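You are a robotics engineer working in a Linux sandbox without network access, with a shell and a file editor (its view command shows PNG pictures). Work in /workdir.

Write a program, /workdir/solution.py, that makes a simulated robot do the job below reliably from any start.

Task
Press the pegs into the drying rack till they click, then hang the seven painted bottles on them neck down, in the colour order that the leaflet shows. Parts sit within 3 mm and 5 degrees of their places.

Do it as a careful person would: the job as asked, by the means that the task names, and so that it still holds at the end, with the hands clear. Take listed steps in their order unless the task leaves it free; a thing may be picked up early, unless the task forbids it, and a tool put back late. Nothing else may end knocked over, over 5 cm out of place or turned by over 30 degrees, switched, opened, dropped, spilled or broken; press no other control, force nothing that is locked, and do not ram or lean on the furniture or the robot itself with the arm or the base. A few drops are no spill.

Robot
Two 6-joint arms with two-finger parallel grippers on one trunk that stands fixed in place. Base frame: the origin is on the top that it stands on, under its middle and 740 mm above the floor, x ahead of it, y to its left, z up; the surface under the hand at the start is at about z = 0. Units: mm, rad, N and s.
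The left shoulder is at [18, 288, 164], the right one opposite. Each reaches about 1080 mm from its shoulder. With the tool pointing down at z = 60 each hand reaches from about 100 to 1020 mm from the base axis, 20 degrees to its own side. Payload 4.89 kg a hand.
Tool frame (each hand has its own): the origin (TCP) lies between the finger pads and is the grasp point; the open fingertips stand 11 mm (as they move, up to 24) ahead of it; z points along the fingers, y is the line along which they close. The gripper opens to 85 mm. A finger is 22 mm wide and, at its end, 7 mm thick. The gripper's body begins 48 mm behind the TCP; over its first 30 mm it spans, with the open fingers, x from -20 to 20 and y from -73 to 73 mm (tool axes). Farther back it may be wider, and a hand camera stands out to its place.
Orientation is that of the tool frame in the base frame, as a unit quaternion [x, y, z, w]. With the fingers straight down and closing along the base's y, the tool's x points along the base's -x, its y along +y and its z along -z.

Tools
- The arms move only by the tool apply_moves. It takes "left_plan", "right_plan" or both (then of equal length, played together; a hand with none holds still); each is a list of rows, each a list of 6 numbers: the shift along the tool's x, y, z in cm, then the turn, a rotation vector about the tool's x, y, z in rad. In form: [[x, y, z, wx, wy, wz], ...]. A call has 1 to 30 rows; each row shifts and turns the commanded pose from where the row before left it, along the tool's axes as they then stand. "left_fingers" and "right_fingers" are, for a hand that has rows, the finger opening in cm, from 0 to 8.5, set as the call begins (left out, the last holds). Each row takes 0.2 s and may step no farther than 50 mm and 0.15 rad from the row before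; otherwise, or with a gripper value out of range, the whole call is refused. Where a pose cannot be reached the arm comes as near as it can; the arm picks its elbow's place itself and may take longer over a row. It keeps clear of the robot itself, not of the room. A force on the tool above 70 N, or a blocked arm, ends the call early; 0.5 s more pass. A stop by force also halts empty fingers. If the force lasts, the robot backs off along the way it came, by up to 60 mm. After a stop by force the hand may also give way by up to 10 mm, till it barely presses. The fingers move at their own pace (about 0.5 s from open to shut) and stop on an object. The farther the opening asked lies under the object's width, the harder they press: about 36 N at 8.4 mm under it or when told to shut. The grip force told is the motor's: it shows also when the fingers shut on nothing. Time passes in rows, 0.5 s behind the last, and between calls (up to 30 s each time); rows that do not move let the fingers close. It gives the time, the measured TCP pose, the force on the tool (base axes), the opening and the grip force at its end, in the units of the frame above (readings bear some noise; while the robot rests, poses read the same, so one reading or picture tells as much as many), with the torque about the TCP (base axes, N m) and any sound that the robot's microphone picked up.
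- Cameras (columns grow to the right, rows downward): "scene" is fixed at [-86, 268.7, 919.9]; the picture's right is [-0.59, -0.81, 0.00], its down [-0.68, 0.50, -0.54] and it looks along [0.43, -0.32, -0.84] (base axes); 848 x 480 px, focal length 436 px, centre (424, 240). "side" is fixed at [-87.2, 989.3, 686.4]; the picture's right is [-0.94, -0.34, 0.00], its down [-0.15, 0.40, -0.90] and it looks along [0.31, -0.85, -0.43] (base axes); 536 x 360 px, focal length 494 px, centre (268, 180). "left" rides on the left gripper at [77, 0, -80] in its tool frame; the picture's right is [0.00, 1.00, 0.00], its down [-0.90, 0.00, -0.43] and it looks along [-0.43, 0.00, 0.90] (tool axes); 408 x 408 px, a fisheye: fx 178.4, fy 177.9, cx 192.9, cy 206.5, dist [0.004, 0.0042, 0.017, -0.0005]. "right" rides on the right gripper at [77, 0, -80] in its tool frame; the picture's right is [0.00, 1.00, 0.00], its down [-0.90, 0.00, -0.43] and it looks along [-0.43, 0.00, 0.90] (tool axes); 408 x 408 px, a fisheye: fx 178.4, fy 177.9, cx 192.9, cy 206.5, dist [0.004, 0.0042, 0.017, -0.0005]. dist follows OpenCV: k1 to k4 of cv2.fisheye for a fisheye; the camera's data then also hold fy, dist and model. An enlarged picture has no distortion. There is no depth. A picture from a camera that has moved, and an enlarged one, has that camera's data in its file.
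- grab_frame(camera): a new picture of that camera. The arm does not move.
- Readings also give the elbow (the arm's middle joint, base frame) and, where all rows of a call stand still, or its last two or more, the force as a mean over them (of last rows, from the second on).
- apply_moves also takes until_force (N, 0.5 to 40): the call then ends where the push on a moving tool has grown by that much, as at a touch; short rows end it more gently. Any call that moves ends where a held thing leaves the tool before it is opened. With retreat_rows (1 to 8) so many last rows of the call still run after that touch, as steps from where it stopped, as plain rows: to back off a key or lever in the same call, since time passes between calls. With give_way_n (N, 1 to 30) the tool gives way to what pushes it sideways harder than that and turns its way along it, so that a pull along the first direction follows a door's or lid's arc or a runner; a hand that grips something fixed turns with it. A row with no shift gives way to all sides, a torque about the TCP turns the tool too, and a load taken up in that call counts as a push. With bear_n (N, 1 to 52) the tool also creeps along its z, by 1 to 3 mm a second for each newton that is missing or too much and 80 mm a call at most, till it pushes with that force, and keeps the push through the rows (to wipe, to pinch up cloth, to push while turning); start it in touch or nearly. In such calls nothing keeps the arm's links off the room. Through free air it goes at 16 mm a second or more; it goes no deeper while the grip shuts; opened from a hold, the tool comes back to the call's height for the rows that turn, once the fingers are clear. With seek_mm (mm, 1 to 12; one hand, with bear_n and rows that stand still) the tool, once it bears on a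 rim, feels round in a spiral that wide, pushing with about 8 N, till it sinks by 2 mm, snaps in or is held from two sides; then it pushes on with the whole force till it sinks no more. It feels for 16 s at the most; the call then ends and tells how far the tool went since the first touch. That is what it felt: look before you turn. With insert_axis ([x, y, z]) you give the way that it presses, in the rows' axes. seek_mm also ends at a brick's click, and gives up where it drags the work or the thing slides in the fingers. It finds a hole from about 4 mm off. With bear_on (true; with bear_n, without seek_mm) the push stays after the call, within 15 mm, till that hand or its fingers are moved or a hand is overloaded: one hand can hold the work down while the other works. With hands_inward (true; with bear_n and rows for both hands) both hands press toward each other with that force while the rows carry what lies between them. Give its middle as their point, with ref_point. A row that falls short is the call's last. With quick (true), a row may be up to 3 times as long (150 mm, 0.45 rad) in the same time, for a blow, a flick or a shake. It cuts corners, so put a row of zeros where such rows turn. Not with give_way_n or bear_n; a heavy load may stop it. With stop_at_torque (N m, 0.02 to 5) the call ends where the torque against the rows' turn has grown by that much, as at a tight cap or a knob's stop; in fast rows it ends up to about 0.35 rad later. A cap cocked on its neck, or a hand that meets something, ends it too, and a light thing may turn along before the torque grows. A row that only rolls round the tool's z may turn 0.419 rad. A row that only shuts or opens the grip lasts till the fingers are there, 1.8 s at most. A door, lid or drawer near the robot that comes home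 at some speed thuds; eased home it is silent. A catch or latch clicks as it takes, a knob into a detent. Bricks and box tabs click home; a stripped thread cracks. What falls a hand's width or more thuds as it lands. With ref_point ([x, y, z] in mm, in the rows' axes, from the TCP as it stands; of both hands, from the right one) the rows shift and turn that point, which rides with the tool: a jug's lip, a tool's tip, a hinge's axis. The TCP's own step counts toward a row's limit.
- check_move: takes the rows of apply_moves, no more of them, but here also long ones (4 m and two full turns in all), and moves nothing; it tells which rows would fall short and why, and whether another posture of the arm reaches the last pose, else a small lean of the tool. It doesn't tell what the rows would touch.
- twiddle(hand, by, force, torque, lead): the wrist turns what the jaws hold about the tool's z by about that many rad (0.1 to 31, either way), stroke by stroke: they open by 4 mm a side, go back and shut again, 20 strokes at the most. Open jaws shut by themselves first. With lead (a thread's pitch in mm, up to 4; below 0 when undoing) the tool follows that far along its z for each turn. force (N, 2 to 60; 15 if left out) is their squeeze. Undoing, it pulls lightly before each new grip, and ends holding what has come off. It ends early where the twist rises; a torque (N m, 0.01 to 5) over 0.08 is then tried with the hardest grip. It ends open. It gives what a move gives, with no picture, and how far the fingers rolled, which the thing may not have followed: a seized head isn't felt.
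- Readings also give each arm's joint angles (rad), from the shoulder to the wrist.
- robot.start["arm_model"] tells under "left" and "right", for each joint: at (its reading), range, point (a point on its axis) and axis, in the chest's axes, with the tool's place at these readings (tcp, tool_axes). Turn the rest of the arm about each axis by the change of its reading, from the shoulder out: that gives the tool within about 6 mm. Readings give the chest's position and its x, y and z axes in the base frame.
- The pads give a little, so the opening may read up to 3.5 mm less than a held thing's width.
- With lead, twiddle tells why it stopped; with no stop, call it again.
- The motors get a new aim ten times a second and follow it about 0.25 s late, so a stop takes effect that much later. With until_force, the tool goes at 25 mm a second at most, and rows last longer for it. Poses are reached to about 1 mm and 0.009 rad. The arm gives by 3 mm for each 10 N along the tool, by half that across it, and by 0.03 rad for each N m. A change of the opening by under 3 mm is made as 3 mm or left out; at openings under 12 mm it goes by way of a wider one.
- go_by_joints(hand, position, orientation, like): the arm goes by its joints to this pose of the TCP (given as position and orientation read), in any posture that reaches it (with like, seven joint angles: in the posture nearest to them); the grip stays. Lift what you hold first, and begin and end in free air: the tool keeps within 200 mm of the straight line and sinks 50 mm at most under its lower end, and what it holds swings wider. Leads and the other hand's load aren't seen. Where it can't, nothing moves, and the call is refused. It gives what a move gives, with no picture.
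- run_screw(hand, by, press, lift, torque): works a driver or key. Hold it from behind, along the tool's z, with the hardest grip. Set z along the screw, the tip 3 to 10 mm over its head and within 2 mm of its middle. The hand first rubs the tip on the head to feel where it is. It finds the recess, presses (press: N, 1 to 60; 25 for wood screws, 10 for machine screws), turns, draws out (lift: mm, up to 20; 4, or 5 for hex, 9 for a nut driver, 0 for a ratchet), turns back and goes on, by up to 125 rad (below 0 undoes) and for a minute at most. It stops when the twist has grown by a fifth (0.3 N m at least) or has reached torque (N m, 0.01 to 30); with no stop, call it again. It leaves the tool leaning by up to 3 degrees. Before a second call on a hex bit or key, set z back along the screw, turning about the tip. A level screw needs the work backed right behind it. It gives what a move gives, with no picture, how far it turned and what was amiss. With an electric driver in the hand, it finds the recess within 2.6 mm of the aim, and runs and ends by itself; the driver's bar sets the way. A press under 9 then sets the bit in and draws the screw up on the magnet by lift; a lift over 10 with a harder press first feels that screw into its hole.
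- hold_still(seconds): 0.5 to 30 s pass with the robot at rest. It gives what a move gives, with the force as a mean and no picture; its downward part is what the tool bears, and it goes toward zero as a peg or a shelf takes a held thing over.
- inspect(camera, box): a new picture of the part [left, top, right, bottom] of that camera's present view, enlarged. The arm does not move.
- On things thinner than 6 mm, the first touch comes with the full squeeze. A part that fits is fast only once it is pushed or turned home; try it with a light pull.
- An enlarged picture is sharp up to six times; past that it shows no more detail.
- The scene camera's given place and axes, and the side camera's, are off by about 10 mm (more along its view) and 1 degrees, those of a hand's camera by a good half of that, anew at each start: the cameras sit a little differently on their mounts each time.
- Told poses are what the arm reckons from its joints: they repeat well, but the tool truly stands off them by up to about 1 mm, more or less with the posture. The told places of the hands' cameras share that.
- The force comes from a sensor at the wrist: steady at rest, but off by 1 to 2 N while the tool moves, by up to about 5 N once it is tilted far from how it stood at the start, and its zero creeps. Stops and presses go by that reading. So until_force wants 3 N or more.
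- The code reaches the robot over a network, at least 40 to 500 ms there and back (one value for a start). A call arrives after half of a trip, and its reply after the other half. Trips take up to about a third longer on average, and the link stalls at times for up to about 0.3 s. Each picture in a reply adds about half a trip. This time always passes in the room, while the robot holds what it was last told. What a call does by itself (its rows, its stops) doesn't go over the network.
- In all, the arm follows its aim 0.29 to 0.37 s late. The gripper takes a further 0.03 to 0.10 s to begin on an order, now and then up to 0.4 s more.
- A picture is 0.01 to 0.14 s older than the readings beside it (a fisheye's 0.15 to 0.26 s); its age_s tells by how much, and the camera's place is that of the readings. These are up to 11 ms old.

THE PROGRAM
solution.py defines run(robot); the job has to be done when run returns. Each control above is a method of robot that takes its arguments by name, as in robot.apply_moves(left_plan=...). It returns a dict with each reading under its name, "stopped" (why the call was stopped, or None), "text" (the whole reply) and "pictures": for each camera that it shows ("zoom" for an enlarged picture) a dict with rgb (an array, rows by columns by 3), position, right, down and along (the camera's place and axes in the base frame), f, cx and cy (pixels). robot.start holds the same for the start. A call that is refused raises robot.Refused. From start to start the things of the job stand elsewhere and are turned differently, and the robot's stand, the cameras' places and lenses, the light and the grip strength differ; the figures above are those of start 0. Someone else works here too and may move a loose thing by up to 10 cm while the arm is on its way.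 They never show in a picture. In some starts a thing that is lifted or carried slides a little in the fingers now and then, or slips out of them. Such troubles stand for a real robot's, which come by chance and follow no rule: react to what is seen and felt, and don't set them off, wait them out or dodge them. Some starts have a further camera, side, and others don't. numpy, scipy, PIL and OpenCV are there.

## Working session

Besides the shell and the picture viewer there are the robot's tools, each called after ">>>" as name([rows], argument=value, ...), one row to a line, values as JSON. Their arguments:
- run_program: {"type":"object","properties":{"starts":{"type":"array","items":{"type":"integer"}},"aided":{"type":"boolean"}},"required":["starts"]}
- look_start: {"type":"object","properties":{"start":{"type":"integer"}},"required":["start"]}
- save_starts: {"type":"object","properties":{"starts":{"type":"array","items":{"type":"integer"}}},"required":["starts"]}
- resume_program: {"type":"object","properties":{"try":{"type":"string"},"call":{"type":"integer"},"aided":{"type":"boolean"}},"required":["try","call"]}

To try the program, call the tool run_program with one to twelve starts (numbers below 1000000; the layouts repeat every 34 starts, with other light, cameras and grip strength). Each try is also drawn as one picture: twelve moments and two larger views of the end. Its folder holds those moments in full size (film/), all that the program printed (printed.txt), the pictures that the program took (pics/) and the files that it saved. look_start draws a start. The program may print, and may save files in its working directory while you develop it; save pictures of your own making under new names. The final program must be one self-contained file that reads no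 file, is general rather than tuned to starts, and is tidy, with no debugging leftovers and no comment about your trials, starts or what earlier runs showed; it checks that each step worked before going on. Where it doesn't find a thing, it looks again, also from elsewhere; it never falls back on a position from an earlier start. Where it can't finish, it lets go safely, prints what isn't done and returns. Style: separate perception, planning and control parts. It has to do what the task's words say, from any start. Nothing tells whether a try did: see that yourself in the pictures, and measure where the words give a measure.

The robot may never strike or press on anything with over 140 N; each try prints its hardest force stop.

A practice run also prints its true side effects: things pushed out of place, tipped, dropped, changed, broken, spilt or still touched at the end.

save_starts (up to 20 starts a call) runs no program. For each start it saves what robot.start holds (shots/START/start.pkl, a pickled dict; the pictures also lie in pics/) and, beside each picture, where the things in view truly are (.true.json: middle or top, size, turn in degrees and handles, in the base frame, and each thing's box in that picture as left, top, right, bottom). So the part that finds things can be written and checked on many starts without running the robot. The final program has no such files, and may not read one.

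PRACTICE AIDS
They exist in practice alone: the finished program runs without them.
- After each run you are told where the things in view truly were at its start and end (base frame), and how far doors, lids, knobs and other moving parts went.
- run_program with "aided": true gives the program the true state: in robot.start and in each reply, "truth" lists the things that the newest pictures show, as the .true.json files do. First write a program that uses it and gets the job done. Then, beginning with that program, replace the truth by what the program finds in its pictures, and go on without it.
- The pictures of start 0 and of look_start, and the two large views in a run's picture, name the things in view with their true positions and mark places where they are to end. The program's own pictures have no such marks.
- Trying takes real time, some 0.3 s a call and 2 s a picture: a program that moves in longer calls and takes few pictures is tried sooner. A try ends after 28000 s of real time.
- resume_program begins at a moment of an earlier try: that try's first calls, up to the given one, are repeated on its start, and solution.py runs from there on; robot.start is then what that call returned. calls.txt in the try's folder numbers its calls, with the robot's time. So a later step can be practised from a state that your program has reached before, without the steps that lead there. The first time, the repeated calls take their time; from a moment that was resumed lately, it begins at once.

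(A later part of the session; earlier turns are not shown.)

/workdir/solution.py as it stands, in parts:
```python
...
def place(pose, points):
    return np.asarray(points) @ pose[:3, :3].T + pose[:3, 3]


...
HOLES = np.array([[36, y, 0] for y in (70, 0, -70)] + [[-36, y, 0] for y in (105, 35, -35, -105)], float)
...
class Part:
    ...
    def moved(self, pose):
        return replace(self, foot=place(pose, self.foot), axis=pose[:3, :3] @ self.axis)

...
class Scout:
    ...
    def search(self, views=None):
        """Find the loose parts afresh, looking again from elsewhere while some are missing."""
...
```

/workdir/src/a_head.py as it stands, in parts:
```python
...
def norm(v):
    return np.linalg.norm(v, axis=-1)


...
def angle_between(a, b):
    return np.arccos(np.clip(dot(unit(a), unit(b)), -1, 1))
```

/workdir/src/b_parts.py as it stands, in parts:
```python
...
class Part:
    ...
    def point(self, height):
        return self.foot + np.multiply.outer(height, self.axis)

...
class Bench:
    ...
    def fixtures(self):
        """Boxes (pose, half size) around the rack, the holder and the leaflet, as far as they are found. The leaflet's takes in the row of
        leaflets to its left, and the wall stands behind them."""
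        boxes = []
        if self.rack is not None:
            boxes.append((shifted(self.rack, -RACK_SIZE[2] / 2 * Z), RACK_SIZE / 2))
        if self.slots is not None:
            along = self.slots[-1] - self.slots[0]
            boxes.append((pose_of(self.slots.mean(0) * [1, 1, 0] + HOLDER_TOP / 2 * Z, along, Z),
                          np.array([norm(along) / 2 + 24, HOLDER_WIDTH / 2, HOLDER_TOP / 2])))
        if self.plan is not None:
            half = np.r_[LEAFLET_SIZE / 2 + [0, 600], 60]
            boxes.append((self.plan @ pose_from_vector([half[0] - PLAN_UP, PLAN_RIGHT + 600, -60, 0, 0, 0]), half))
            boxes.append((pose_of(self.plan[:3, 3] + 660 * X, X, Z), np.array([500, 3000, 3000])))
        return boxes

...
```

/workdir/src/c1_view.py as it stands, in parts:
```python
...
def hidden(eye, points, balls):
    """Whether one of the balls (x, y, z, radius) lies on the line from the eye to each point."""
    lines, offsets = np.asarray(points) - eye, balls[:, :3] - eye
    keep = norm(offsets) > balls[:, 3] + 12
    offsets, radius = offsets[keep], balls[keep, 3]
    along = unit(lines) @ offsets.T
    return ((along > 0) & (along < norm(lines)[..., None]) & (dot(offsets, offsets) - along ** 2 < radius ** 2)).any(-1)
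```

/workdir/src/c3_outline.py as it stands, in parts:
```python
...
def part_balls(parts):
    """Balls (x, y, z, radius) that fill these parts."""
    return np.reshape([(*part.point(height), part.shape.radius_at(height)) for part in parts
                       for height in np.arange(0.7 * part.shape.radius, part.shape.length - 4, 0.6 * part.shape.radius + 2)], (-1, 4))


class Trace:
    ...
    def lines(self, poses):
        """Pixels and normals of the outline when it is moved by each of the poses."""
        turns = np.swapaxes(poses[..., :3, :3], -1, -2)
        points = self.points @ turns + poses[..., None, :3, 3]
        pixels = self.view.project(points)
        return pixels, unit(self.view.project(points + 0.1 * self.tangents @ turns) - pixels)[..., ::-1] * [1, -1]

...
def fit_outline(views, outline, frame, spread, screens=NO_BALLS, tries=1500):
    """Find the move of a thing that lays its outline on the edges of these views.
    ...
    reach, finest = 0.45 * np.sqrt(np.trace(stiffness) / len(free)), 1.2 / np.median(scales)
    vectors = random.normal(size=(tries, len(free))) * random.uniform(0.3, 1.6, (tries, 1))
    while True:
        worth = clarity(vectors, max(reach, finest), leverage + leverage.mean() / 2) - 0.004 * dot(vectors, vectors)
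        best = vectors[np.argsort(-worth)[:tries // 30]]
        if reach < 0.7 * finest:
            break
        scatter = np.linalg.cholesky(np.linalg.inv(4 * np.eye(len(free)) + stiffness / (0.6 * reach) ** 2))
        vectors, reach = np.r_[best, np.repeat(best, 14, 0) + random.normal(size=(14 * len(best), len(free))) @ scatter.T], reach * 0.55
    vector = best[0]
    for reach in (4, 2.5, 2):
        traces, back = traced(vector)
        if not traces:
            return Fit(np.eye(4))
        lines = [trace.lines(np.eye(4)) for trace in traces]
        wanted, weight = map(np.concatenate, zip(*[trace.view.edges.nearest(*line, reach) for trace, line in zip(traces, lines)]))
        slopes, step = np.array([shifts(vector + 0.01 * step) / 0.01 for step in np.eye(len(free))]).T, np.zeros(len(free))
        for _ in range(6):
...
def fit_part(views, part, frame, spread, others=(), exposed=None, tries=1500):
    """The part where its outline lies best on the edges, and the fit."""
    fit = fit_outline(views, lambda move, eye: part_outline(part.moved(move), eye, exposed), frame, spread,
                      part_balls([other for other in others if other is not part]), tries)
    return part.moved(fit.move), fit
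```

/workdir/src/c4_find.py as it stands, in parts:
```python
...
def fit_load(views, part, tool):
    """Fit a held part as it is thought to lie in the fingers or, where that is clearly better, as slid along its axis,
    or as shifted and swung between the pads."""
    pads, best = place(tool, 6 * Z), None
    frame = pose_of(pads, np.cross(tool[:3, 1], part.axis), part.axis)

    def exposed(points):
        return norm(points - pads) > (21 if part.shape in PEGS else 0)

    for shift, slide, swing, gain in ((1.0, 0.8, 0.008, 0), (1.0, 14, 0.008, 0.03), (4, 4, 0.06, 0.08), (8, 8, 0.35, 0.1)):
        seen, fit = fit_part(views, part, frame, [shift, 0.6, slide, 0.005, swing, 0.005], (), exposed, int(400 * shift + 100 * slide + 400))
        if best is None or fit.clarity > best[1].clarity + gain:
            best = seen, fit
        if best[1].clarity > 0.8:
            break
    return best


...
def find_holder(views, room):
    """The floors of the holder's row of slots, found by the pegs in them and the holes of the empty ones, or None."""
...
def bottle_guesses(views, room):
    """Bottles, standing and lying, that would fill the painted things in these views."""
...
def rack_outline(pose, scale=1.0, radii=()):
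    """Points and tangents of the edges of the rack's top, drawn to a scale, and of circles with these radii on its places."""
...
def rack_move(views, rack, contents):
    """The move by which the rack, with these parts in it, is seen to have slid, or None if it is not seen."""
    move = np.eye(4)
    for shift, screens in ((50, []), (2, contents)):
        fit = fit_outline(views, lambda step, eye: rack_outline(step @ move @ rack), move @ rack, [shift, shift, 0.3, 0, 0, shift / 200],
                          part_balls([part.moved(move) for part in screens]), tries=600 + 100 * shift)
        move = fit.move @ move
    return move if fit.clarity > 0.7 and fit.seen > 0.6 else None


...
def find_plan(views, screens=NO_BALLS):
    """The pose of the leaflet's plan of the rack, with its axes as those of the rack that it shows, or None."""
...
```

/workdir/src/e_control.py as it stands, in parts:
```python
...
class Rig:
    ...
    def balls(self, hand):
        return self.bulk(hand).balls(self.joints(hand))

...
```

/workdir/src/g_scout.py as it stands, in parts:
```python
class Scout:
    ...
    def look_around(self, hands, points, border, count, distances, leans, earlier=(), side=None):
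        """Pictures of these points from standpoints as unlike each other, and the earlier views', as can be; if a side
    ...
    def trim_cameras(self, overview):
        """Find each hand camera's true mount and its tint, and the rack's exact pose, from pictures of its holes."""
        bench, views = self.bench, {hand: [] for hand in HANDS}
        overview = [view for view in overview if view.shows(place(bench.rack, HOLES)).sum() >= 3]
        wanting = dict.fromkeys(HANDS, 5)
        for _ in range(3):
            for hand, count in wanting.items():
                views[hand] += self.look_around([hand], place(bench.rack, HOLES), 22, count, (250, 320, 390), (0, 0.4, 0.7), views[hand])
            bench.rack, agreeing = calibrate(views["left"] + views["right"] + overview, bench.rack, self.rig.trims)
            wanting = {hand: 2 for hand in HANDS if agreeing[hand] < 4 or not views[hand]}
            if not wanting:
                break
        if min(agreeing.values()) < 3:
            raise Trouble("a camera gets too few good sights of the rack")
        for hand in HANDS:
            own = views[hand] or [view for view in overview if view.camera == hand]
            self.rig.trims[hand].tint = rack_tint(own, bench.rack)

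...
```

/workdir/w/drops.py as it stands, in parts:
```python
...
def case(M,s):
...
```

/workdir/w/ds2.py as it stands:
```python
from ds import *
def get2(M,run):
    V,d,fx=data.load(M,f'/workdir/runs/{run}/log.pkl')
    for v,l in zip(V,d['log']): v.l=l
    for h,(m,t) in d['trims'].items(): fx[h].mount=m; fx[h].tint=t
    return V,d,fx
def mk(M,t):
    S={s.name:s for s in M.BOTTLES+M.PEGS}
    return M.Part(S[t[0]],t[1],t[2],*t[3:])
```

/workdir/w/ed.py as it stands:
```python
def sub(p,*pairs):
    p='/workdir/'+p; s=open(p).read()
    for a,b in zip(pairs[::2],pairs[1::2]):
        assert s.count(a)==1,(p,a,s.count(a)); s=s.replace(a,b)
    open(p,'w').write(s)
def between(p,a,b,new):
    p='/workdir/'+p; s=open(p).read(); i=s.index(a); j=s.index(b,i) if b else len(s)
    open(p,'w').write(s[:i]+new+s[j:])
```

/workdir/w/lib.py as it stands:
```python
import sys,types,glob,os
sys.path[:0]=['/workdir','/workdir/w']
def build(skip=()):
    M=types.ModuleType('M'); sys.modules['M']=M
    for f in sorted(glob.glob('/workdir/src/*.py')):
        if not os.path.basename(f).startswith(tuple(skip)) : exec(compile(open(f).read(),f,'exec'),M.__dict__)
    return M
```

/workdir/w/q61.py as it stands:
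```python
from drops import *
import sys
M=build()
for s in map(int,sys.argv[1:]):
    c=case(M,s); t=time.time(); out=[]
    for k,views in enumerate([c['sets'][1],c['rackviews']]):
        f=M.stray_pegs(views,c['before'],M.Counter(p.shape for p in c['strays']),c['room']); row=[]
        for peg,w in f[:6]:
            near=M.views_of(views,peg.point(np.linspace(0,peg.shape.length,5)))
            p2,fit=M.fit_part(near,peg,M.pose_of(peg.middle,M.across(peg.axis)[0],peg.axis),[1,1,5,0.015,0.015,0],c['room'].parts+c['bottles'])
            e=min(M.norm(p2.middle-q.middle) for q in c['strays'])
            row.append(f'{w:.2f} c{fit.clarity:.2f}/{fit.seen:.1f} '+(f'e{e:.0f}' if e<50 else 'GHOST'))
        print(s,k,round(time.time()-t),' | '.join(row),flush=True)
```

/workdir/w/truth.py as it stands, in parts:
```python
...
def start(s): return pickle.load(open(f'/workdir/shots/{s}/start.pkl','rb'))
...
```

```bash
cd /workdir; dmesg 2>/dev/null | tail -15; cat /sys/fs/cgroup/memory.events 2>/dev/null; cat /sys/fs/cgroup/memory.max 2>/dev/null; ls -l --time-style=full-iso runs/026_start*/out.txt runs/026_start*/calls.txt | awk '{print $7,$9}' | sort; cat src/c1_view.py; sed -n 1,75p src/c3_outline.py
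```

```text
00:00:00.000000000 runs/026_start2041/calls.txt
00:00:00.000000000 runs/026_start2043/calls.txt
00:00:00.000000000 runs/026_start2046/calls.txt
00:00:00.000000000 runs/026_start2049/calls.txt
00:00:00.000000000 runs/026_start2051/calls.txt
00:00:00.000000000 runs/026_start2054/calls.txt
00:00:00.000000000 runs/026_start2056/calls.txt
00:00:00.000000000 runs/026_start2059/calls.txt
00:00:00.000000000 runs/026_start2063/calls.txt
00:00:00.000000000 runs/026_start2066/calls.txt
00:00:00.000000000 runs/026_start2070/calls.txt
00:00:00.000000000 runs/026_start2072/calls.txt
18:15:40.677067419 runs/026_start2066/out.txt
18:20:57.661079004 runs/026_start2063/out.txt
18:28:04.025094588 runs/026_start2056/out.txt
18:28:52.949096376 runs/026_start2049/out.txt
18:29:06.037368412 runs/026_start2041/out.txt
18:31:08.289101322 runs/026_start2054/out.txt
18:31:18.709101703 runs/026_start2046/out.txt
18:32:49.581105025 runs/026_start2043/out.txt
18:33:39.029106832 runs/026_start2070/out.txt
18:33:58.025107526 runs/026_start2072/out.txt
18:34:37.313108962 runs/026_start2051/out.txt
18:35:48.973111581 runs/026_start2059/out.txt


# ======================================================================================
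# Perception: pictures and their geometry
# ======================================================================================

NO_BALLS = np.zeros((0, 4))


@dataclass
class Trim:
    """What is found out about a camera: how it truly sits on its mount, and its tint as logarithms of red, green, blue."""

    mount: np.ndarray = field(default_factory=lambda: np.eye(4))
    tint: np.ndarray = field(default_factory=lambda: np.zeros(3))


class View:
    """A picture with its camera's geometry, and balls that stand for the robot as it was at that time."""

    def __init__(self, picture, camera, trim, balls):
        self.camera, self.trim, self.balls = camera, trim, balls
        self.rgb = np.asarray(picture["rgb"])
        self.told = np.eye(4)
        self.told[:3] = np.array([picture[key] for key in ("right", "down", "along", "position")]).T
        self.told[:3, :3] = Rotation.from_matrix(self.told[:3, :3]).as_matrix()
        self.focal = np.array([picture["f"], picture.get("fy", picture["f"])], float)
        self.centre = np.array([picture["cx"], picture["cy"]], float)
        self.dist = np.array(picture["dist"], float) if picture.get("model") == "fisheye" else None
        self.size = np.array(self.rgb.shape[1::-1])

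    @property
    def pose(self):
        return self.told @ self.trim.mount

    @property
    def eye(self):
        return self.pose[:3, 3]

    @cached_property
    def edges(self):
        return Edges(self.rgb)

    def paint_depth(self, pegs=()):
        """How many pixels each pixel lies within what is neither wood nor the green mat; below 0 outside. What these
        pegs hide may be paint too."""
        red, green, blue = np.moveaxis(self.tones(cv2.blur(self.rgb, (3, 3))), -1, 0)
        brownest, pinkness = np.interp(green, np.log([60, 85]), [-0.4, -0.28]), red + blue - 2 * green
        paint = ((blue - red > brownest) & (pinkness > -0.28) | (pinkness > 0.28)).astype(np.uint8)
        for step, width in ((cv2.MORPH_OPEN, 3), (cv2.MORPH_CLOSE, 7)):
            paint = cv2.morphologyEx(paint, step, cv2.getStructuringElement(cv2.MORPH_ELLIPSE, (width, width)))
        for peg in pegs:
            ends = np.clip(self.project([peg.foot, peg.end]), -5000, 5000).astype(int).tolist()
            cv2.line(paint, *ends, 1, int(2 * peg.shape.radius * self.scale(peg.middle)) + 3)
        gaps = ndimage.label(1 - paint)[0]
        paint[np.bincount(gaps.ravel())[gaps] < 600] = 1
        return np.clip(cv2.distanceTransform(paint, cv2.DIST_L2, 5) - cv2.distanceTransform(1 - paint, cv2.DIST_L2, 5), -500, 500)

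    def tones(self, rgb):
        return np.log(rgb + 10.0) - self.trim.tint

    def bent(self, angle):
        return angle * np.polyval(np.r_[self.dist[::-1], 1], angle ** 2)

    def project(self, points, pose=None):
        pose = self.pose if pose is None else pose
        local = (np.asarray(points) - pose[:3, 3]) @ pose[:3, :3]
        if self.dist is None:
            return self.centre + self.focal * local[..., :2] / np.maximum(local[..., 2:], 1e-3)
        aside = np.maximum(norm(local[..., :2]), 1e-9)
        return self.centre + self.focal * local[..., :2] * (self.bent(np.arctan2(aside, local[..., 2])) / aside)[..., None]

    def rays(self, pixels):
        flat = (np.asarray(pixels, float) - self.centre) / self.focal
        if self.dist is not None:
            aside, angles = np.maximum(norm(flat), 1e-9), np.linspace(0, 1.5, 300)
            flat = flat * (np.tan(np.interp(aside, self.bent(angles), angles)) / aside)[..., None]
        return unit(np.concatenate([flat, np.ones_like(flat[..., :1])], -1)) @ self.pose[:3, :3].T

    def on_level(self, pixels, height):
        """Where the rays through these pixels meet the level plane at that height."""
        rays = self.rays(pixels)
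        return self.eye + rays * ((height - self.eye[2]) / np.minimum(rays[..., 2:], -1e-3))

    def scale(self, point):
        """Pixels per mm at that point."""
        return self.focal[0] / norm(np.asarray(point) - self.eye)

    def holds(self, pixels, border=2):
        inside = ((pixels >= border) & (pixels <= self.size - 1 - border)).all(-1)
        return inside if self.dist is None else inside & (norm(pixels - self.centre) < 0.49 * self.size[0])

    def shows(self, points, screens=NO_BALLS):
        """Whether each point is in the picture, with neither the robot nor one of these balls in front of it."""
        shown = np.array(self.holds(self.project(points)))
        shown[shown] = ~hidden(self.eye, np.asarray(points)[shown], np.r_[self.balls, screens])
        return shown


def sample(image, pixels):
    """The image's values at an array of pixel positions."""
    flat = np.asarray(pixels, np.float32).reshape(-1, 2)
    padded = np.zeros(((len(flat) // 1024 + 1) * 1024, 2), np.float32)
    padded[:len(flat)] = np.clip(flat, -1, 1e4)
    values = cv2.remap(image, padded.reshape(-1, 1024, 2), None, cv2.INTER_LINEAR, borderMode=cv2.BORDER_REPLICATE)
    return values.reshape((-1,) + image.shape[2:])[:len(flat)].reshape(np.shape(pixels)[:-1] + image.shape[2:])


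def hidden(eye, points, balls):
    """Whether one of the balls (x, y, z, radius) lies on the line from the eye to each point."""
    lines, offsets = np.asarray(points) - eye, balls[:, :3] - eye
    keep = norm(offsets) > balls[:, 3] + 12
    offsets, radius = offsets[keep], balls[keep, 3]
    along = unit(lines) @ offsets.T
    return ((along > 0) & (along < norm(lines)[..., None]) & (dot(offsets, offsets) - along ** 2 < radius ** 2)).any(-1)


# ======================================================================================
# Perception: laying known outlines on a picture's edges
# ======================================================================================

class Edges:
    """How clear an edge of each direction is at each pixel of a picture, from 0 to 1."""

    DIRECTIONS, FAINT = 12, 0.012

    def __init__(self, rgb):
        self.rgb = rgb
        dx, dy = self.slopes()
        cos2, sin2 = (dx * dx - dy * dy).sum(2), 2 * (dx * dy).sum(2)
        energy = cv2.GaussianBlur((dx * dx + dy * dy).sum(2), (0, 0), 3)
        strength, angle = np.hypot(cos2, sin2), np.arctan2(sin2, cos2)
        clarity = np.minimum(strength / (2 * energy + self.FAINT ** 2), 1)
        self.maps = np.array([255 * clarity * np.exp(4 * (np.cos(angle - 2 * np.pi * k / self.DIRECTIONS) - 1))
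                              for k in range(self.DIRECTIONS)]).astype(np.uint8)

    @lru_cache(maxsize=6)
    def slopes(self):
        """How brightness and two tints change from column to column and from row to row."""
        red, green, blue = np.moveaxis(np.log(cv2.GaussianBlur(self.rgb.astype(np.float32), (0, 0), 0.9) + 14), -1, 0)
        tones = np.dstack([(red + green + blue) / 3, 1.5 * (red - green), red + green - 2 * blue])
        return [cv2.Sobel(tones, -1, *way, scale=1 / 8) for way in ((1, 0), (0, 1))]

    @lru_cache(maxsize=30)
    def within(self, reach):
        """The clearest edges within so many pixels."""
        disc = cv2.getStructuringElement(cv2.MORPH_ELLIPSE, (2 * reach + 1,) * 2)
        return np.array([cv2.blur(cv2.dilate(one, disc), (reach | 1,) * 2) for one in self.maps])

    def at(self, pixels, normals, reach):
        maps = self.within(int(min(reach, 16) + 0.4)) if reach >= 0.6 else self.maps
        direction = np.rint(np.arctan2(normals[..., 1], normals[..., 0]) / np.pi * self.DIRECTIONS).astype(int)
        x, y = (np.clip(np.rint(pixels[..., k]), 0, maps.shape[2 - k] - 1).astype(int) for k in (0, 1))
        return maps[direction % self.DIRECTIONS, y, x] / 255

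    def nearest(self, pixels, normals, reach):
        """How far along each normal the likeliest edge lies, in pixels, and how clear it is."""
        steps = np.arange(-reach - 0.5, reach + 0.6, 0.25)
        along = np.array([-1.5, 0, 1.5])[:, None, None] * (normals[:, ::-1] * [1, -1])
        lines = (pixels + along)[:, :, None] + steps[:, None] * normals[:, None]
        slope = sum(sample(slopes, lines).mean(0) * normals[:, k, None, None] for k, slopes in enumerate(self.slopes()))
        slope = norm(slope)
        peaks = np.pad((slope[:, 1:-1] >= slope[:, :-2]) & (slope[:, 1:-1] >= slope[:, 2:]), ((0, 0), (1, 1)))
        best = (peaks * np.minimum(slope, 6 * self.FAINT) * np.exp(-0.5 * (steps / reach) ** 2)).argmax(1)
        near = np.maximum(slope - 0.8 * slope[np.arange(len(best)), best, None], 0) * (np.abs(steps - steps[best, None]) < 1.3)
        shift = near @ steps / np.maximum(near.sum(1), 1e-9)
        return shift, peaks.any(1) * self.at(pixels + shift[:, None] * normals, normals, 0)


def ring(middle, axis, radius, count):
    """Points on a circle, and its tangents there."""
    first, second = across(axis)
    turns = np.arange(count)[:, None] * 2 * np.pi / count
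    outward = np.cos(turns) * first + np.sin(turns) * second
    return middle + radius * outward, np.cross(axis, outward)


def part_outline(part, eye, exposed=None):
    """Points on a part's outline as it is seen from the eye, and the outline's tangents there. The function exposed
    tells which points stand free of what holds the part."""
    shape, axis = part.shape, part.axis
    up = dot(eye - part.foot, axis)
    toward = eye - part.foot - up * axis
    height = np.arange(3, shape.length - 2, 2.0)
    radius, slope = shape.radius_at(height), (shape.radius_at(height + 2) - shape.radius_at(height - 2)) / 4
    cosine = (radius - slope * (height - up)) / max(norm(toward), 1e-6)
    height, radius, slope, cosine = (values[np.abs(cosine) < 0.95, None] for values in (height, radius, slope, cosine))
    pieces = []
    for side in (-1, 1):
        outward = cosine * unit(toward) + side * np.sqrt(1 - cosine ** 2) * np.cross(axis, unit(toward))
```

```bash
cd /workdir; grep -n "cached_property\|\.edges\b" src/*.py | cut -c1-170; grep -n "class Room" -A48 src/d1_plan.py; grep -n "def part_distance" -A10 src/*.py; cat w/ds.py | head -30; cat w/data.py
```

```text
src/a_head.py:8:from functools import cached_property, lru_cache
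src/c1_view.py:40:    @cached_property
src/c3_outline.py:121:        return self.view.edges.at(pixels, normals, reach * self.scale) * self.view.holds(pixels)
src/c3_outline.py:185:        wanted, weight = map(np.concatenate, zip(*[trace.view.edges.nearest(*line, reach) for trace, line in zip(traces, lines)]))
src/c4_find.py:25:            total[shown] += (counts * view.edges.at(pixels, ahead[..., ::-1] * [1, -1], reach * scale)).mean(-1)
src/c4_find.py:170:        sides = [view.edges.at(along + side * scale * LONG_PEG.radius * normal, normal, max(scale, 1)) for side in (-1, 1)]
src/c4_find.py:195:        total += counts * view.edges.at(pixels, ahead[..., ::-1] * [1, -1], reach * scale).min(0)
174:class Room:
175-    """What an arm has to keep off besides the table: parts, boxes (pose, half size) and the other arm's balls.
176-    Caution is a further margin from the robot itself."""
177-
178-    parts: list
179-    boxes: list
180-    other: np.ndarray = None
181-    floor: float = 0.0
182-    caution: float = 0.0
183-
184-    def without(self, *parts):
185-        return replace(self, parts=[part for part in self.parts if part not in parts])
186-
187-    def distance(self, points):
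188-        distance = points[..., 2] - self.floor
189-        for pose, half in self.boxes:
190-            distance = np.minimum(distance, box_distance(points, pose, half))
191-        for part in self.parts:
192-            near = norm(points - part.middle) < 200
193-            distance[near] = np.minimum(distance[near], part_distance(points[near], part))
194-        return distance
195-
196-
197-# The room that each group of balls is to have around it: in passing, and on the straight last stretch to a part.
198-PASSING = np.array([3.0, 25, 25, 25, 22, 22, 20])
199-WORKING = np.array([2.0, 12, 12, 12, 4, 0.5, -1e3])
200-
201-
202-def ball_slack(bulk, centres, room, margins, target=None):
203-    """How many mm each ball has to spare beyond its margin, from the known things, over those that may stand about
204-    unknown, and from the robot itself: an array of postures by these three by balls. Below 0 it is too near.
205-
206-    The target is a part that the fingers may touch, but not the rest of the hand."""
207-    radius, group = bulk.radius, bulk.group
208-    known, unknown, itself = np.full((3,) + centres.shape[:2], 1e3)
209-    moving, shoulder = group > MOUNT, np.flatnonzero(group == MOUNT)[Bulk.FOOT:]
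210-    known[:, moving] = room.distance(centres[:, moving]) - radius[moving] - margins[group[moving]]
211-    known[:, shoulder] = Room(room.parts, []).distance(centres[:, shoulder]) - radius[shoulder] - margins[MOUNT]
212-    if target is not None:
213-        body = group == BODY
214-        known[:, body] = np.minimum(known[:, body], part_distance(centres[:, body], target) - radius[body] + 1)
215-    high = (group > UPPER) & (group < BODY) if margins is WORKING else group > UPPER
216-    unknown[:, high] = centres[:, high, 2] - radius[high] - (CLUTTER_TOP if margins is WORKING else BOTTLE_TOP)
217-
218-    def keep_apart(chosen, others, other_radius):
219-        gaps = ball_gaps(centres[:, chosen], radius[chosen], others, other_radius) - room.caution
220-        itself[:, chosen] = np.minimum(itself[:, chosen], gaps)
221-
222-    inner, fore, outer = group <= UPPER, group == FORE, (group >= WRIST) & (margins[group] > 0)
src/d1_plan.py:160:def part_distance(points, part):
src/d1_plan.py-161-    offset = points - part.foot
src/d1_plan.py-162-    height = offset @ part.axis
src/d1_plan.py-163-    aside = np.sqrt(np.maximum(dot(offset, offset) - height ** 2, 0)) - part.shape.radius_at(height)
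src/d1_plan.py-164-    return corner_distance(np.stack([aside, np.abs(height - part.shape.length / 2) - part.shape.length / 2], -1))
src/d1_plan.py-165-
src/d1_plan.py-166-
src/d1_plan.py-167-TRUNK = np.array([(0, 0, 25, 55), (0, 0, 75, 50), (25, 0, 100, 36), (-60, 0, 105, 52)]
src/d1_plan.py-168-                 + [(62, y, 100, 20) for y in (-15, 0, 15)]
src/d1_plan.py-169-                 + [(-0.31 * up, 0, 110 + up, min(30 + up / 20, 42)) for up in range(0, 800, 35)], float)
src/d1_plan.py-170-CLUTTER_TOP, BOTTLE_TOP = 105.0, 150.0
from lib import *
import data,numpy as np,cv2,mont,time,pickle,os,truth
np.set_printoptions(suppress=True,precision=2,linewidth=220)
RUNS=[f'011_start{s}' for s in (40,42,47,51,55,64,67,37,34,48,36,61)]+[f'009_start{s}' for s in (12,8,6,0,14,22)]
def true_rack(M,th):
    P=np.array([t['centre'] for t in th if 'peg' in t['name']])
    return M.pose_of([280 if P[:,0].mean()>430 else 230,round((P[:,1].max()-126+340-15)/50)*50+15,28.],M.X,M.Z)
def get(M,run,cal=True):
    V,d,fx=data.load(M,f'/workdir/runs/{run}/log.pkl')
    for v,l in zip(V,d['log']): v.l=l
    if cal:
        f=f'/workdir/runs/{run}/fix.pkl'
        if os.path.exists(f):
            for h,m in pickle.load(open(f,'rb')).items(): fx[h].mount=m; fx[h].tint=M.rack_tint([v for v in V if v.tag=='cal' and v.camera==h],true_rack(M,d['truth']))
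    return V,d,fx

def truth_parts(M,th):
    src=open('/workdir/w/task_truth.py').read(); exec(src[:src.index('class Scout')],M.__dict__)
    return [p for p in map(M.part_of,th) if p is not None]
def draw(M,v,parts,col=(0,255,0),im=None):
    im=v.rgb[...,::-1].copy() if im is None else im
    for p in parts:
        if not v.holds(v.project(p.point(np.linspace(0,p.shape.length,4)))).any(): continue
        tr=M.Trace(v,*M.part_outline(p,v.eye),np.zeros((0,4)))
        for q in v.project(tr.points): cv2.circle(im,tuple(int(x) for x in q.round()),1,col,-1)
    return im
import pickle,numpy as np
def load(M,path,fixes=None):
    d=pickle.load(open(path,'rb')); fixes={h:M.Trim() for h in M.HANDS} if fixes is None else fixes; out=[]
    for l in d['log']:
        p=dict(rgb=l['rgb'],right=l['told'][:3,0],down=l['told'][:3,1],along=l['told'][:3,2],position=l['told'][:3,3],f=l['focal'][0],fy=l['focal'][1],cx=l['centre'][0],cy=l['centre'][1])
        if l['dist'] is not None: p.update(model='fisheye',dist=l['dist'])
        v=M.View(p,l['camera'],fixes[l['camera']],l['balls'].astype(float)); v.tag=l['tag']; v.extra=l.get('extra'); v.tcp=l.get('tcp'); out.append(v)
    return out,d,fixes
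```

```bash
cd /workdir; python - <<'E'
import sys; sys.path.insert(0,'w')
from ed import *
sub('src/c1_view.py','''    keep = norm(offsets) > balls[:, 3] + 12
    offsets, radius = offsets[keep], balls[keep, 3]
''','''    middle = lines.reshape(-1, 3).sum(0)
    beside = np.clip(angle_between(offsets, middle) - angle_between(lines, middle).max(initial=0), 0, np.pi / 2)
    keep = (norm(offsets) > balls[:, 3] + 12) & (norm(offsets) * np.sin(beside) < balls[:, 3])
    offsets, radius = offsets[keep], balls[keep, 3]
''')
E
cd w; python q62.py 2063; cat > q63.py <<'E'
from drops import *
import sys,tracemalloc
M=build()
c=case(M,2063); V=c['sets'][1]
import linecache
tracemalloc.start()
best={}
def tr(f,e,a):
    if 'numpy' in f.f_code.co_filename or 'scipy' in f.f_code.co_filename: return None
    def loc(f,e,a):
        cur,p=tracemalloc.get_traced_memory(); k=(f.f_code.co_name,last.get(id(f),f.f_lineno)); best[k]=max(best.get(k,0),(p-base[0])>>20); tracemalloc.reset_peak(); last[id(f)]=f.f_lineno
        return loc
    return loc
last={}
[v.edges for v in V]; base=[tracemalloc.get_traced_memory()[0]]
sys.settrace(tr); M.find_holder(V,c['room']); M.bottle_guesses(V,c['room']); M.find_plan(V); sys.settrace(None)
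for k,v in sorted(best.items(),key=lambda x:-x[1])[:25]: print(k,v)
E
python q63.py
```

```text
(408, 408, 3) 24 24
rss 143
edges now 68 peak 85 rss 233 t 0.4
holder now 116 peak 165 rss 319 t 2.4
bars now 123 peak 151 rss 319 t 4.2
stray now 171 peak 189 rss 347 t 28.4
bottles now 171 peak 198 rss 351 t 19.7
('project', 69) 118
('project', 67) 112
('scale', 345) 108
('at', 39) 106
('<genexpr>', 38) 105
('sweep', 25) 105
('project', 68) 102
('at', 38) 102
('sweep', 22) 99
('at', 37) 99
('norm', 35) 97
('within', 33) 96
('sweep', 21) 94
('at', 36) 94
('<lambda>', 345) 94
('project', 66) 93
('pose', 34) 93
('within', 69) 92
('within', 32) 92
('at', 117) 92
('sides', 128) 91
('eye', 38) 90
('scale', 31) 90
('scale', 87) 90
('sweep', 23) 90
```

```bash
cd /workdir; python - <<'E'
import sys; sys.path.insert(0,'w')
from ed import *
sub('src/c1_view.py','''    @cached_property
    def edges(self):''','''    @property
    @lru_cache(maxsize=26)
    def edges(self):''')
sub('src/a_head.py','from functools import cached_property, lru_cache','from functools import lru_cache')
sub('src/c3_outline.py','@lru_cache(maxsize=30)','@lru_cache(maxsize=20)')
E
cd w; python q62.py 2063; cd ..; sed -n 1,175p src/d2_grips.py; cat src/d3_choice.py; sed -n 222,250p src/d1_plan.py
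```

```text
(408, 408, 3) 24 24
rss 143
edges now 68 peak 85 rss 233 t 0.4
holder now 106 peak 165 rss 309 t 2.3
bars now 106 peak 134 rss 309 t 4.0
stray now 110 peak 136 rss 309 t 30.4
bottles now 110 peak 137 rss 312 t 19.7


# ======================================================================================
# Planning: grips, and how the hands get at a part and pass it on
# ======================================================================================

@dataclass(frozen=True)
class Grip:
    """A way to hold a part: the part in the tool's frame, the height at which the pads meet it, and a cost."""

    load: Part
    height: float
    cost: float

    @property
    def width(self):
        return 2 * self.load.shape.radius_at(self.height)


def grips(shape, height, depth, tilts, cost=0.0):
    """Grips with that height of the part so far ahead of the TCP. A tilt is the angle from the tool's z to the
    part's axis; each further one costs more."""
    made = []
    for rank, tilt in enumerate(np.radians(tilts)):
        for side in (1, -1)[:2 if abs(np.sin(tilt)) > 0.01 else 1]:
            axis = np.array([side * np.sin(tilt), 0, np.cos(tilt)])
            made.append(Grip(Part(shape, depth * Z - height * axis, axis), height, cost + 250 * rank))
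    return made


def end_grips(shape):
    """Grips at the top of a peg or the neck of a bottle."""
    if shape in PEGS:
        return grips(shape, shape.length - 22, 2, (180, 165, 150, 135))
    return grips(shape, shape.length - 9, 12 if shape is MINI else 8, (180, 165, 150, 135))


def slanting_grips(shape):
    """Grips at a bottle's base that serve, at a pinch, both to pick it up where it lies and to hang it."""
    return grips(shape, 16, 8, (50,), 900)


def side_grips(shape):
    """Grips for a part that lies; most leave the end free by which it is mounted."""
    if shape in PEGS:
        return [grip for height, cost in ((45, 0), (70, 100), (20, 200)) for grip in grips(shape, height, 19.5, (90,), cost)]
    return (grips(shape, 0.46 * shape.length, 7, (110, 90, 130, 78))
            + grips(shape, shape.length - 10, 12, (110, 90, 130), 400) + grips(shape, shape.length - 10, 19, (90,), 900)
            + slanting_grips(shape))


def mounting_grips(shape):
    """Grips with which a part is put into the rack or on its peg."""
    return end_grips(shape) if shape in PEGS else grips(shape, 16, 5, (0, 15, 30)) + slanting_grips(shape)


def picking_grips(part):
    if part.lying:
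        return side_grips(part.shape)
    return end_grips(part.shape) if part.axis[2] > 0 else mounting_grips(part.shape)


def holding_poses(load, foot, axis, count):
    """Tool poses, spread around the axis, that have the load there. The first one closes level. Takes arrays too."""
    level = np.cross(Z, axis)
    level = unit(np.where(norm(level)[..., None] < 0.05, Y - axis[..., 1:2] * axis, level))
    turns = (np.arange(count) * 2 * np.pi / count).reshape((count,) + (1,) * np.ndim(axis))
    frames = pose_of(foot, np.cos(turns) * level + np.sin(turns) * np.cross(axis, level), axis)
    return frames @ np.linalg.inv(pose_of(load.foot, Y, load.axis))


def nearest_holding_pose(pose, load, part):
    """The tool pose that has the load where the part is, turned as little as can be from the given pose."""
    turn = Rotation.align_vectors(part.axis, pose[:3, :3] @ load.axis)[0].as_matrix() @ pose[:3, :3]
    return pose_of(part.foot - turn @ load.foot, turn[:, 0], turn[:, 2])


def backed_off(pose, distance):
    return shifted(pose, -distance * pose[..., :3, 2])


def slack_along(bulk, stops, room, target=None):
    """The slack of straight moves, given as an array of stops by moves of tool poses, and the postures at the stops."""
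    q = bulk.arm.joints(np.array(stops))
    spare = np.where((bulk.arm.ease(q) >= 0).all(0) & (np.abs(np.diff(q, axis=0)) < 0.6).all((0, 2)), 1e3, -1e3)
    for postures in q:
        free = spare >= 0
        spare[free] = np.minimum(spare[free], slack(bulk, postures[free], room, WORKING, target))
    return spare, q


def strain(arm, q):
    """A cost for nearness to joint limits, to singular postures and to those that have failed."""
    return 1500 * np.maximum(0.35 - arm.ease(q), 0) + sum(1500 * np.exp(-(travel(q, bad) / 130) ** 2) for bad in arm.failed)


@dataclass
class Reach:
    """How a hand gets at a place: its pose there, the lift that takes the part away, and the arm's postures when
    backed off empty and when raised laden."""

    hand: str
    grip: Grip
    opening: float
    pose: np.ndarray
    lift: np.ndarray
    clear: np.ndarray
    raised: np.ndarray
    cost: float


BACK_OFF, CARRY_HEIGHT = 75.0, 220.0


def lift_for(part, arm, room):
    """The move that lifts a part to the carrying height. For one that lies close to the trunk or to the arm's own foot
    it slants away from there, where there is room."""
    lift = (CARRY_HEIGHT - min(part.foot[2], part.end[2])) * Z
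    away = min(part.middle * [1, 1, 0], (part.middle - arm.base) * [1, 1, 0], key=norm)
    slanted = lift + 0.25 * lift[2] * unit(away)
    swept = part.point(np.linspace(0, part.shape.length, 6)) + np.linspace(0.2, 1, 9)[:, None, None] * slanted
    return slanted if part.lying and norm(away) < 190 and room.distance(swept).min() > part.shape.radius + 4 else lift


def reaches(hand, arm, part, choices, plays, room):
    """The free reaches for a part with these grips. A play tells how far each finger stands off the part; the
    first one that has room is used."""
    found, lift = [], lift_for(part, arm, room)
    if part.lying:
        room = replace(room, floor=min(part.foot[2], part.end[2]) - part.shape.radius)
    # For a fallen peg the fingertips feel their way right down to what it lies on, so the room is judged a little higher.
    raised = 2.5 * Z * part.fallen_peg
    for grip in choices:
        poses = holding_poses(grip.load, part.foot, part.axis, 36 if part.lying else 24)
        poses = poses[(poses[:, 2, 2] < -0.5) & (np.abs(poses[:, 2, 1]) < 0.55)]
        spare, up = slack_along(Bulk(arm, grip.width, grip.load),
                                [shifted(poses, raised + share * lift) for share in (0, 0.15, 0.4, 0.7, 1)], room)
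        poses, up = poses[spare >= 0], up[:, spare >= 0]
        for rank, (one, two) in enumerate(plays):
            aside = shifted(poses, poses[:, :3, 1] * (one - two) / 2)
            opening = grip.width + one + two
            stops = [backed_off(shifted(aside, raised), share * BACK_OFF) for share in (0, 0.2, 0.5, 1)]
            spare, back = slack_along(Bulk(arm, opening), stops, room, part)
            cost = (grip.cost + 120 * rank + 45 * np.maximum(8 - spare, 0) + strain(arm, np.r_[up, back]).max(0)
                    + 900 * np.abs(poses[:, 2, 1]) * part.lying)
            found += [Reach(hand, grip, opening, aside[i], lift, back[-1, i], up[-1, i], cost[i])
                      for i in np.flatnonzero(spare >= 0)]
            poses, up = poses[spare < 3], up[:, spare < 3]
    return found


def plays_for(part):
    """How far the two fingers may stand off a loose part as they come, the best first."""
    if part.shape in PEGS:
        return (9, 9), (5, 5)
    return ((15, 15), (9, 9), (5, 5)) + (((7, 1), (1, 7)) if part.lying else ())


MOUNTING_PLAYS = ((4, 4),)
PASSING_PLAY = 9.0


PRESS_HOVER = 30.0


def press_postures(arm, peg, roll, room):
    """Costs and postures from which the shut fingertips come straight down on a peg; roll is the tool's present x."""
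    turns = np.arctan2(roll[1], roll[0]) + np.arange(12) * np.pi / 6
    for lean in (0.0, 0.15):
        downs = np.array([np.sin(lean) * heading(turn) - np.cos(lean) * Z for turn in turns[::2 if lean else 12]])
        poses = backed_off(pose_of(peg.end, heading(turns)[:, None], downs).reshape(-1, 4, 4), fingertip_reach(0))
        spare, q = slack_along(Bulk(arm, 0), [backed_off(poses, PRESS_HOVER), backed_off(poses, -15)], room)
        if (spare >= 0).any():
            return [(5000 * lean + strain(arm, q[0, i]), q[0, i]) for i in np.flatnonzero(spare >= 0)]
    return []


@dataclass
class Errand:
    """How a loose part gets to its place in the rack: the reach that takes it and the one that mounts it."""

    part: Part
    pick: Reach
    mount: Reach


def choose_errand(goal, parts, arms, postures, room, caution):
    """The handiest errand that brings one of these parts to the goal, or None. The caution holds for picking it up."""

    def options(part, choices, plays, room):
        best = {}
        for hand, way_round in itertools.product(HANDS, [part, part.reversed()] if part.fallen_peg else [part]):
            for reach in reaches(hand, arms[hand], way_round, choices, plays, room.without(part)):
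                reach.cost += 0.15 * travel(postures[hand], reach.clear)
                best[hand, reach.grip] = min(reach, best.get((hand, reach.grip), reach), key=lambda one: one.cost)
        return best.values()

    emptied = room.without(*[part for part in parts if overlap(part, goal)])
    mounts, errands, hopeless = options(goal, mounting_grips(goal.shape), MOUNTING_PLAYS, emptied), [], set()
    for part in parts if mounts else []:
        picks = options(part, picking_grips(part), plays_for(part), replace(room, caution=caution))
        for pick, mount in itertools.product(picks, mounts):
            direct = np.allclose(pick.grip.load.foot, mount.grip.load.foot)
            if direct == (pick.hand == mount.hand) and (direct or abs(pick.grip.height - mount.grip.height) > 25):
                errands.append(Errand(part, pick, mount))
    for errand in sorted(errands, key=lambda one: (not in_shoulders_way(one.part, arms), one.pick.cost + one.mount.cost)):
        pick, mount = errand.pick, errand.mount
        if pick.hand == mount.hand:
            return errand
        kind = (pick.hand, *pick.grip.load.foot.round(), *mount.grip.load.foot.round())
        if kind not in hopeless:
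            giver = Bulk(arms[pick.hand], pick.grip.width, pick.grip.load)
            taker = Bulk(arms[mount.hand], mount.grip.width + 2 * PASSING_PLAY)
            if next(meetings(giver, pick.grip.load, taker, mount.grip, (pick.raised, mount.raised), room), None):
                return errand
            hopeless.add(kind)
    return None
    inner, fore, outer = group <= UPPER, group == FORE, (group >= WRIST) & (margins[group] > 0)
    keep_apart(outer, centres[:, inner], radius[inner] + 26)
    keep_apart((group >= BODY) & (radius < 40), centres[:, fore], radius[fore] + 10)
    keep_apart((group > MOUNT) & (margins[group] > 0), TRUNK[:, :3], TRUNK[:, 3] + 12)
    keep_apart(outer, centres[0, :Bulk.FOOT] * [1, -1, 1], radius[:Bulk.FOOT] + 42)
    if room.other is not None:
        of_links = room.other[:, 4] < BODY
        keep_apart((group > MOUNT) & (group < BODY), room.other[:, :3], room.other[:, 3] + 42)
        keep_apart((group >= BODY) & (margins[group] > 0), room.other[:, :3],
                   room.other[:, 3] + np.where(of_links, 42, margins[BODY] + 2))
    return np.stack([known, unknown, itself], 1)


def slack(bulk, q, room, margins, target=None):
    """For each posture, the least that any ball has to spare; a posture of no use gets far less than 0."""
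    q = np.atleast_2d(q)
    usable = bulk.arm.ease(q) >= 0
    spare = np.full(len(q), -1e3)
    if usable.any():
        spare[usable] = ball_slack(bulk, bulk.centres(q[usable]), room, margins, target).min((1, 2))
    return spare


def free_pans(bulk, q, parts):
    """How far an arm may pan each way from this posture before its low shoulder comes too near to a part."""
    shoulder, ends = np.flatnonzero(bulk.group == MOUNT)[Bulk.FOOT:], []
    for limit in bulk.arm.limits[0]:
        postures = np.tile(q, (150, 1))
        postures[:, 0] = np.linspace(q[0], limit, 150)
```

View /workdir/runs/026_start2046/film.png

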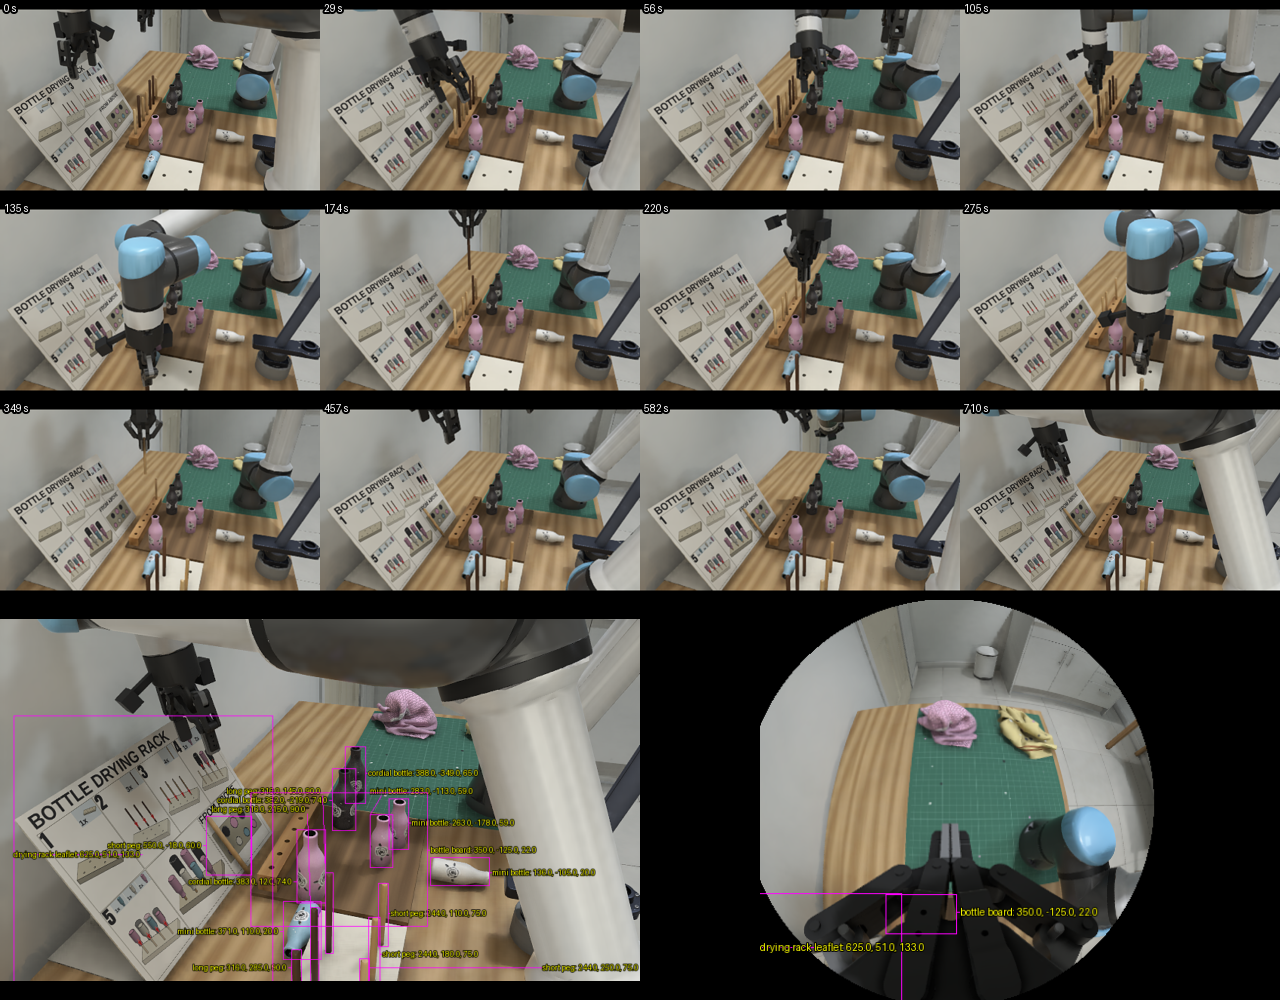

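```bash
cd /workdir; python - <<'E'
import sys; sys.path.insert(0,'w')
from ed import *
sub('src/c1_view.py','''    """Whether one of the balls (x, y, z, radius) lies on the line from the eye to each point."""
''','''    """Whether one of the balls (x, y, z, radius) lies on the line from the eye to each point. Only those that reach
    into the cone of all these lines are tried."""
''')
sub('src/b_parts.py','''as far as they are found. The leaflet's takes in the row of
        leaflets to its left, and the wall stands behind them."""''','''as far as they are found. The leaflet's
        takes in the row of leaflets to its left, and the wall stands behind them."""''')
E
w/mk.sh; cd w; python - <<'E'
import sys,importlib.util,numpy as np
def load(p):
    s=importlib.util.spec_from_file_location(p.split('/')[-1][:-3],p); m=importlib.util.module_from_spec(s); sys.modules[s.name]=m; s.loader.exec_module(m); return m
A,B=load('/workdir/solution.py'),load('/workdir/w/solution_022.py')
r=np.random.default_rng(0); bad=0; pos=0
for i in range(3000):
    eye=r.normal(size=3)*100; balls=np.c_[r.normal(size=(r.integers(0,40),3))*200]; balls=np.c_[balls,r.uniform(5,60,len(balls))]
    shp=[(3,),(0,3),(1,3),(20,3),(4,5,3)][i%5]; P=r.normal(size=3)*300+r.normal(size=shp)*r.choice([5,50,500])
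    a,b=A.hidden(eye,P,balls),B.hidden(eye,P,balls); bad+=not np.array_equal(a,b); pos+=np.any(a)
print('differ',bad,'with hits',pos)
E
(timeout 500 python t9.py 3 2>&1 | tail -4) & (timeout 500 python t9.py 20 2>&1 | tail -4); wait; cd ..; w/mk.sh; python -m pyflakes solution.py 2>&1 | head; awk 'length>135' solution.py | wc -l; grep -n "print(" solution.py
```

```text
differ 0 with hits 584
3 763 286 20 [5, 5, 3] OK
20 784 290 30 [5, 5, 3] OK
python3.13: No module named pyflakes
4
2469:                print(f"Trying again: {trouble}.")
2539:                print(f"Setback: {trouble}.")
2558:            print(f"The hands are not clear: {trouble}.")
2563:        print("Not done: " + "; ".join(undone) + "." if undone else "All pegs are pressed home and all bottles hang.")
2571:        print(f"Stopping: {error}.")
```

```bash
cd /workdir; awk 'length>135 {print FILENAME": "FNR": "length}' src/*.py; python - <<'E'
import ast,re,collections
src=open('/workdir/solution.py').read(); t=ast.parse(src)
words=collections.Counter(re.findall(r'[A-Za-z_]\w*',src))
defs=[n.name for n in ast.walk(t) if isinstance(n,(ast.FunctionDef,ast.ClassDef))]
defs+=[x.id for n in t.body if isinstance(n,ast.Assign) for tg in n.targets for x in ast.walk(tg) if isinstance(x,ast.Name)]
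defs+=[a.asname or a.name for n in t.body if isinstance(n,(ast.Import,ast.ImportFrom)) for a in n.names]
print('unused',[d for d in defs if words[d]<2 and d not in('run','__str__')])
print([l for l in src.split('\n') if re.search(r'open\(|pickle|truth|trial|start \d',l)])
E
cp solution.py w/solution_027.py; sed -n 2440,2446p solution.py | head -3
```

```text
src/c3_outline.py: 178: 136
src/c4_find.py: 91: 141
src/c4_find.py: 328: 137
src/g_scout.py: 88: 137
unused []
[]
        """A place and an errand for it. What stands in a shoulder's way is taken first, and put there last; an arm
        works close to the robot itself only where nothing else is left to do."""
        rig, bench, options = self.rig, self.bench, []
```

```bash
cd /workdir; python - <<'E'
import sys; sys.path.insert(0,'w')
from ed import *
sub('src/c3_outline.py','''        vectors, reach = np.r_[best, np.repeat(best, 14, 0) + random.normal(size=(14 * len(best), len(free))) @ scatter.T], reach * 0.55
''','''        vectors = np.r_[best, np.repeat(best, 14, 0) + random.normal(size=(14 * len(best), len(free))) @ scatter.T]
        reach *= 0.55
''')
sub('src/c4_find.py','''        seen, fit = fit_part(views, part, frame, [shift, 0.6, slide, 0.005, swing, 0.005], (), exposed, int(400 * shift + 100 * slide + 400))
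''','''        tries = int(400 * shift + 100 * slide + 400)
        seen, fit = fit_part(views, part, frame, [shift, 0.6, slide, 0.005, swing, 0.005], (), exposed, tries)
''')
sub('src/c4_find.py','''        fit = fit_outline(views, lambda step, eye: rack_outline(step @ move @ rack), move @ rack, [shift, shift, 0.3, 0, 0, shift / 200],
                          part_balls([part.moved(move) for part in screens]), tries=600 + 100 * shift)
''','''        fit = fit_outline(views, lambda step, eye: rack_outline(step @ move @ rack), move @ rack,
                          [shift, shift, 0.3, 0, 0, shift / 200], part_balls([part.moved(move) for part in screens]),
                          tries=600 + 100 * shift)
''')
sub('src/g_scout.py','''                views[hand] += self.look_around([hand], place(bench.rack, HOLES), 22, count, (250, 320, 390), (0, 0.4, 0.7), views[hand])
''','''                holes = place(bench.rack, HOLES)
                views[hand] += self.look_around([hand], holes, 22, count, (250, 320, 390), (0, 0.4, 0.7), views[hand])
''')
E
w/mk.sh; cp solution.py w/solution_027.py; cd w; timeout 500 python q61.py 2066; python - <<'E'
import ast; ast.parse(open('/workdir/solution.py').read()); print('ok')
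E
cmp /workdir/solution.py /workdir/w/solution_027.py && echo same
```

```text
2066 0 23 0.66 c0.85/2.0 e3 | 0.54 c0.77/2.0 e3 | 0.34 c0.69/3.0 e16 | 0.16 c0.60/2.5 e3 | 0.12 c0.73/1.0 GHOST | 0.11 c0.30/2.0 GHOST
2066 1 28 0.55 c0.81/3.0 e0 | 0.48 c0.69/3.0 e1 | 0.15 c0.78/1.0 GHOST | 0.13 c0.56/1.0 GHOST | 0.12 c0.53/2.5 GHOST | 0.09 c0.32/1.8 GHOST
ok
same
```

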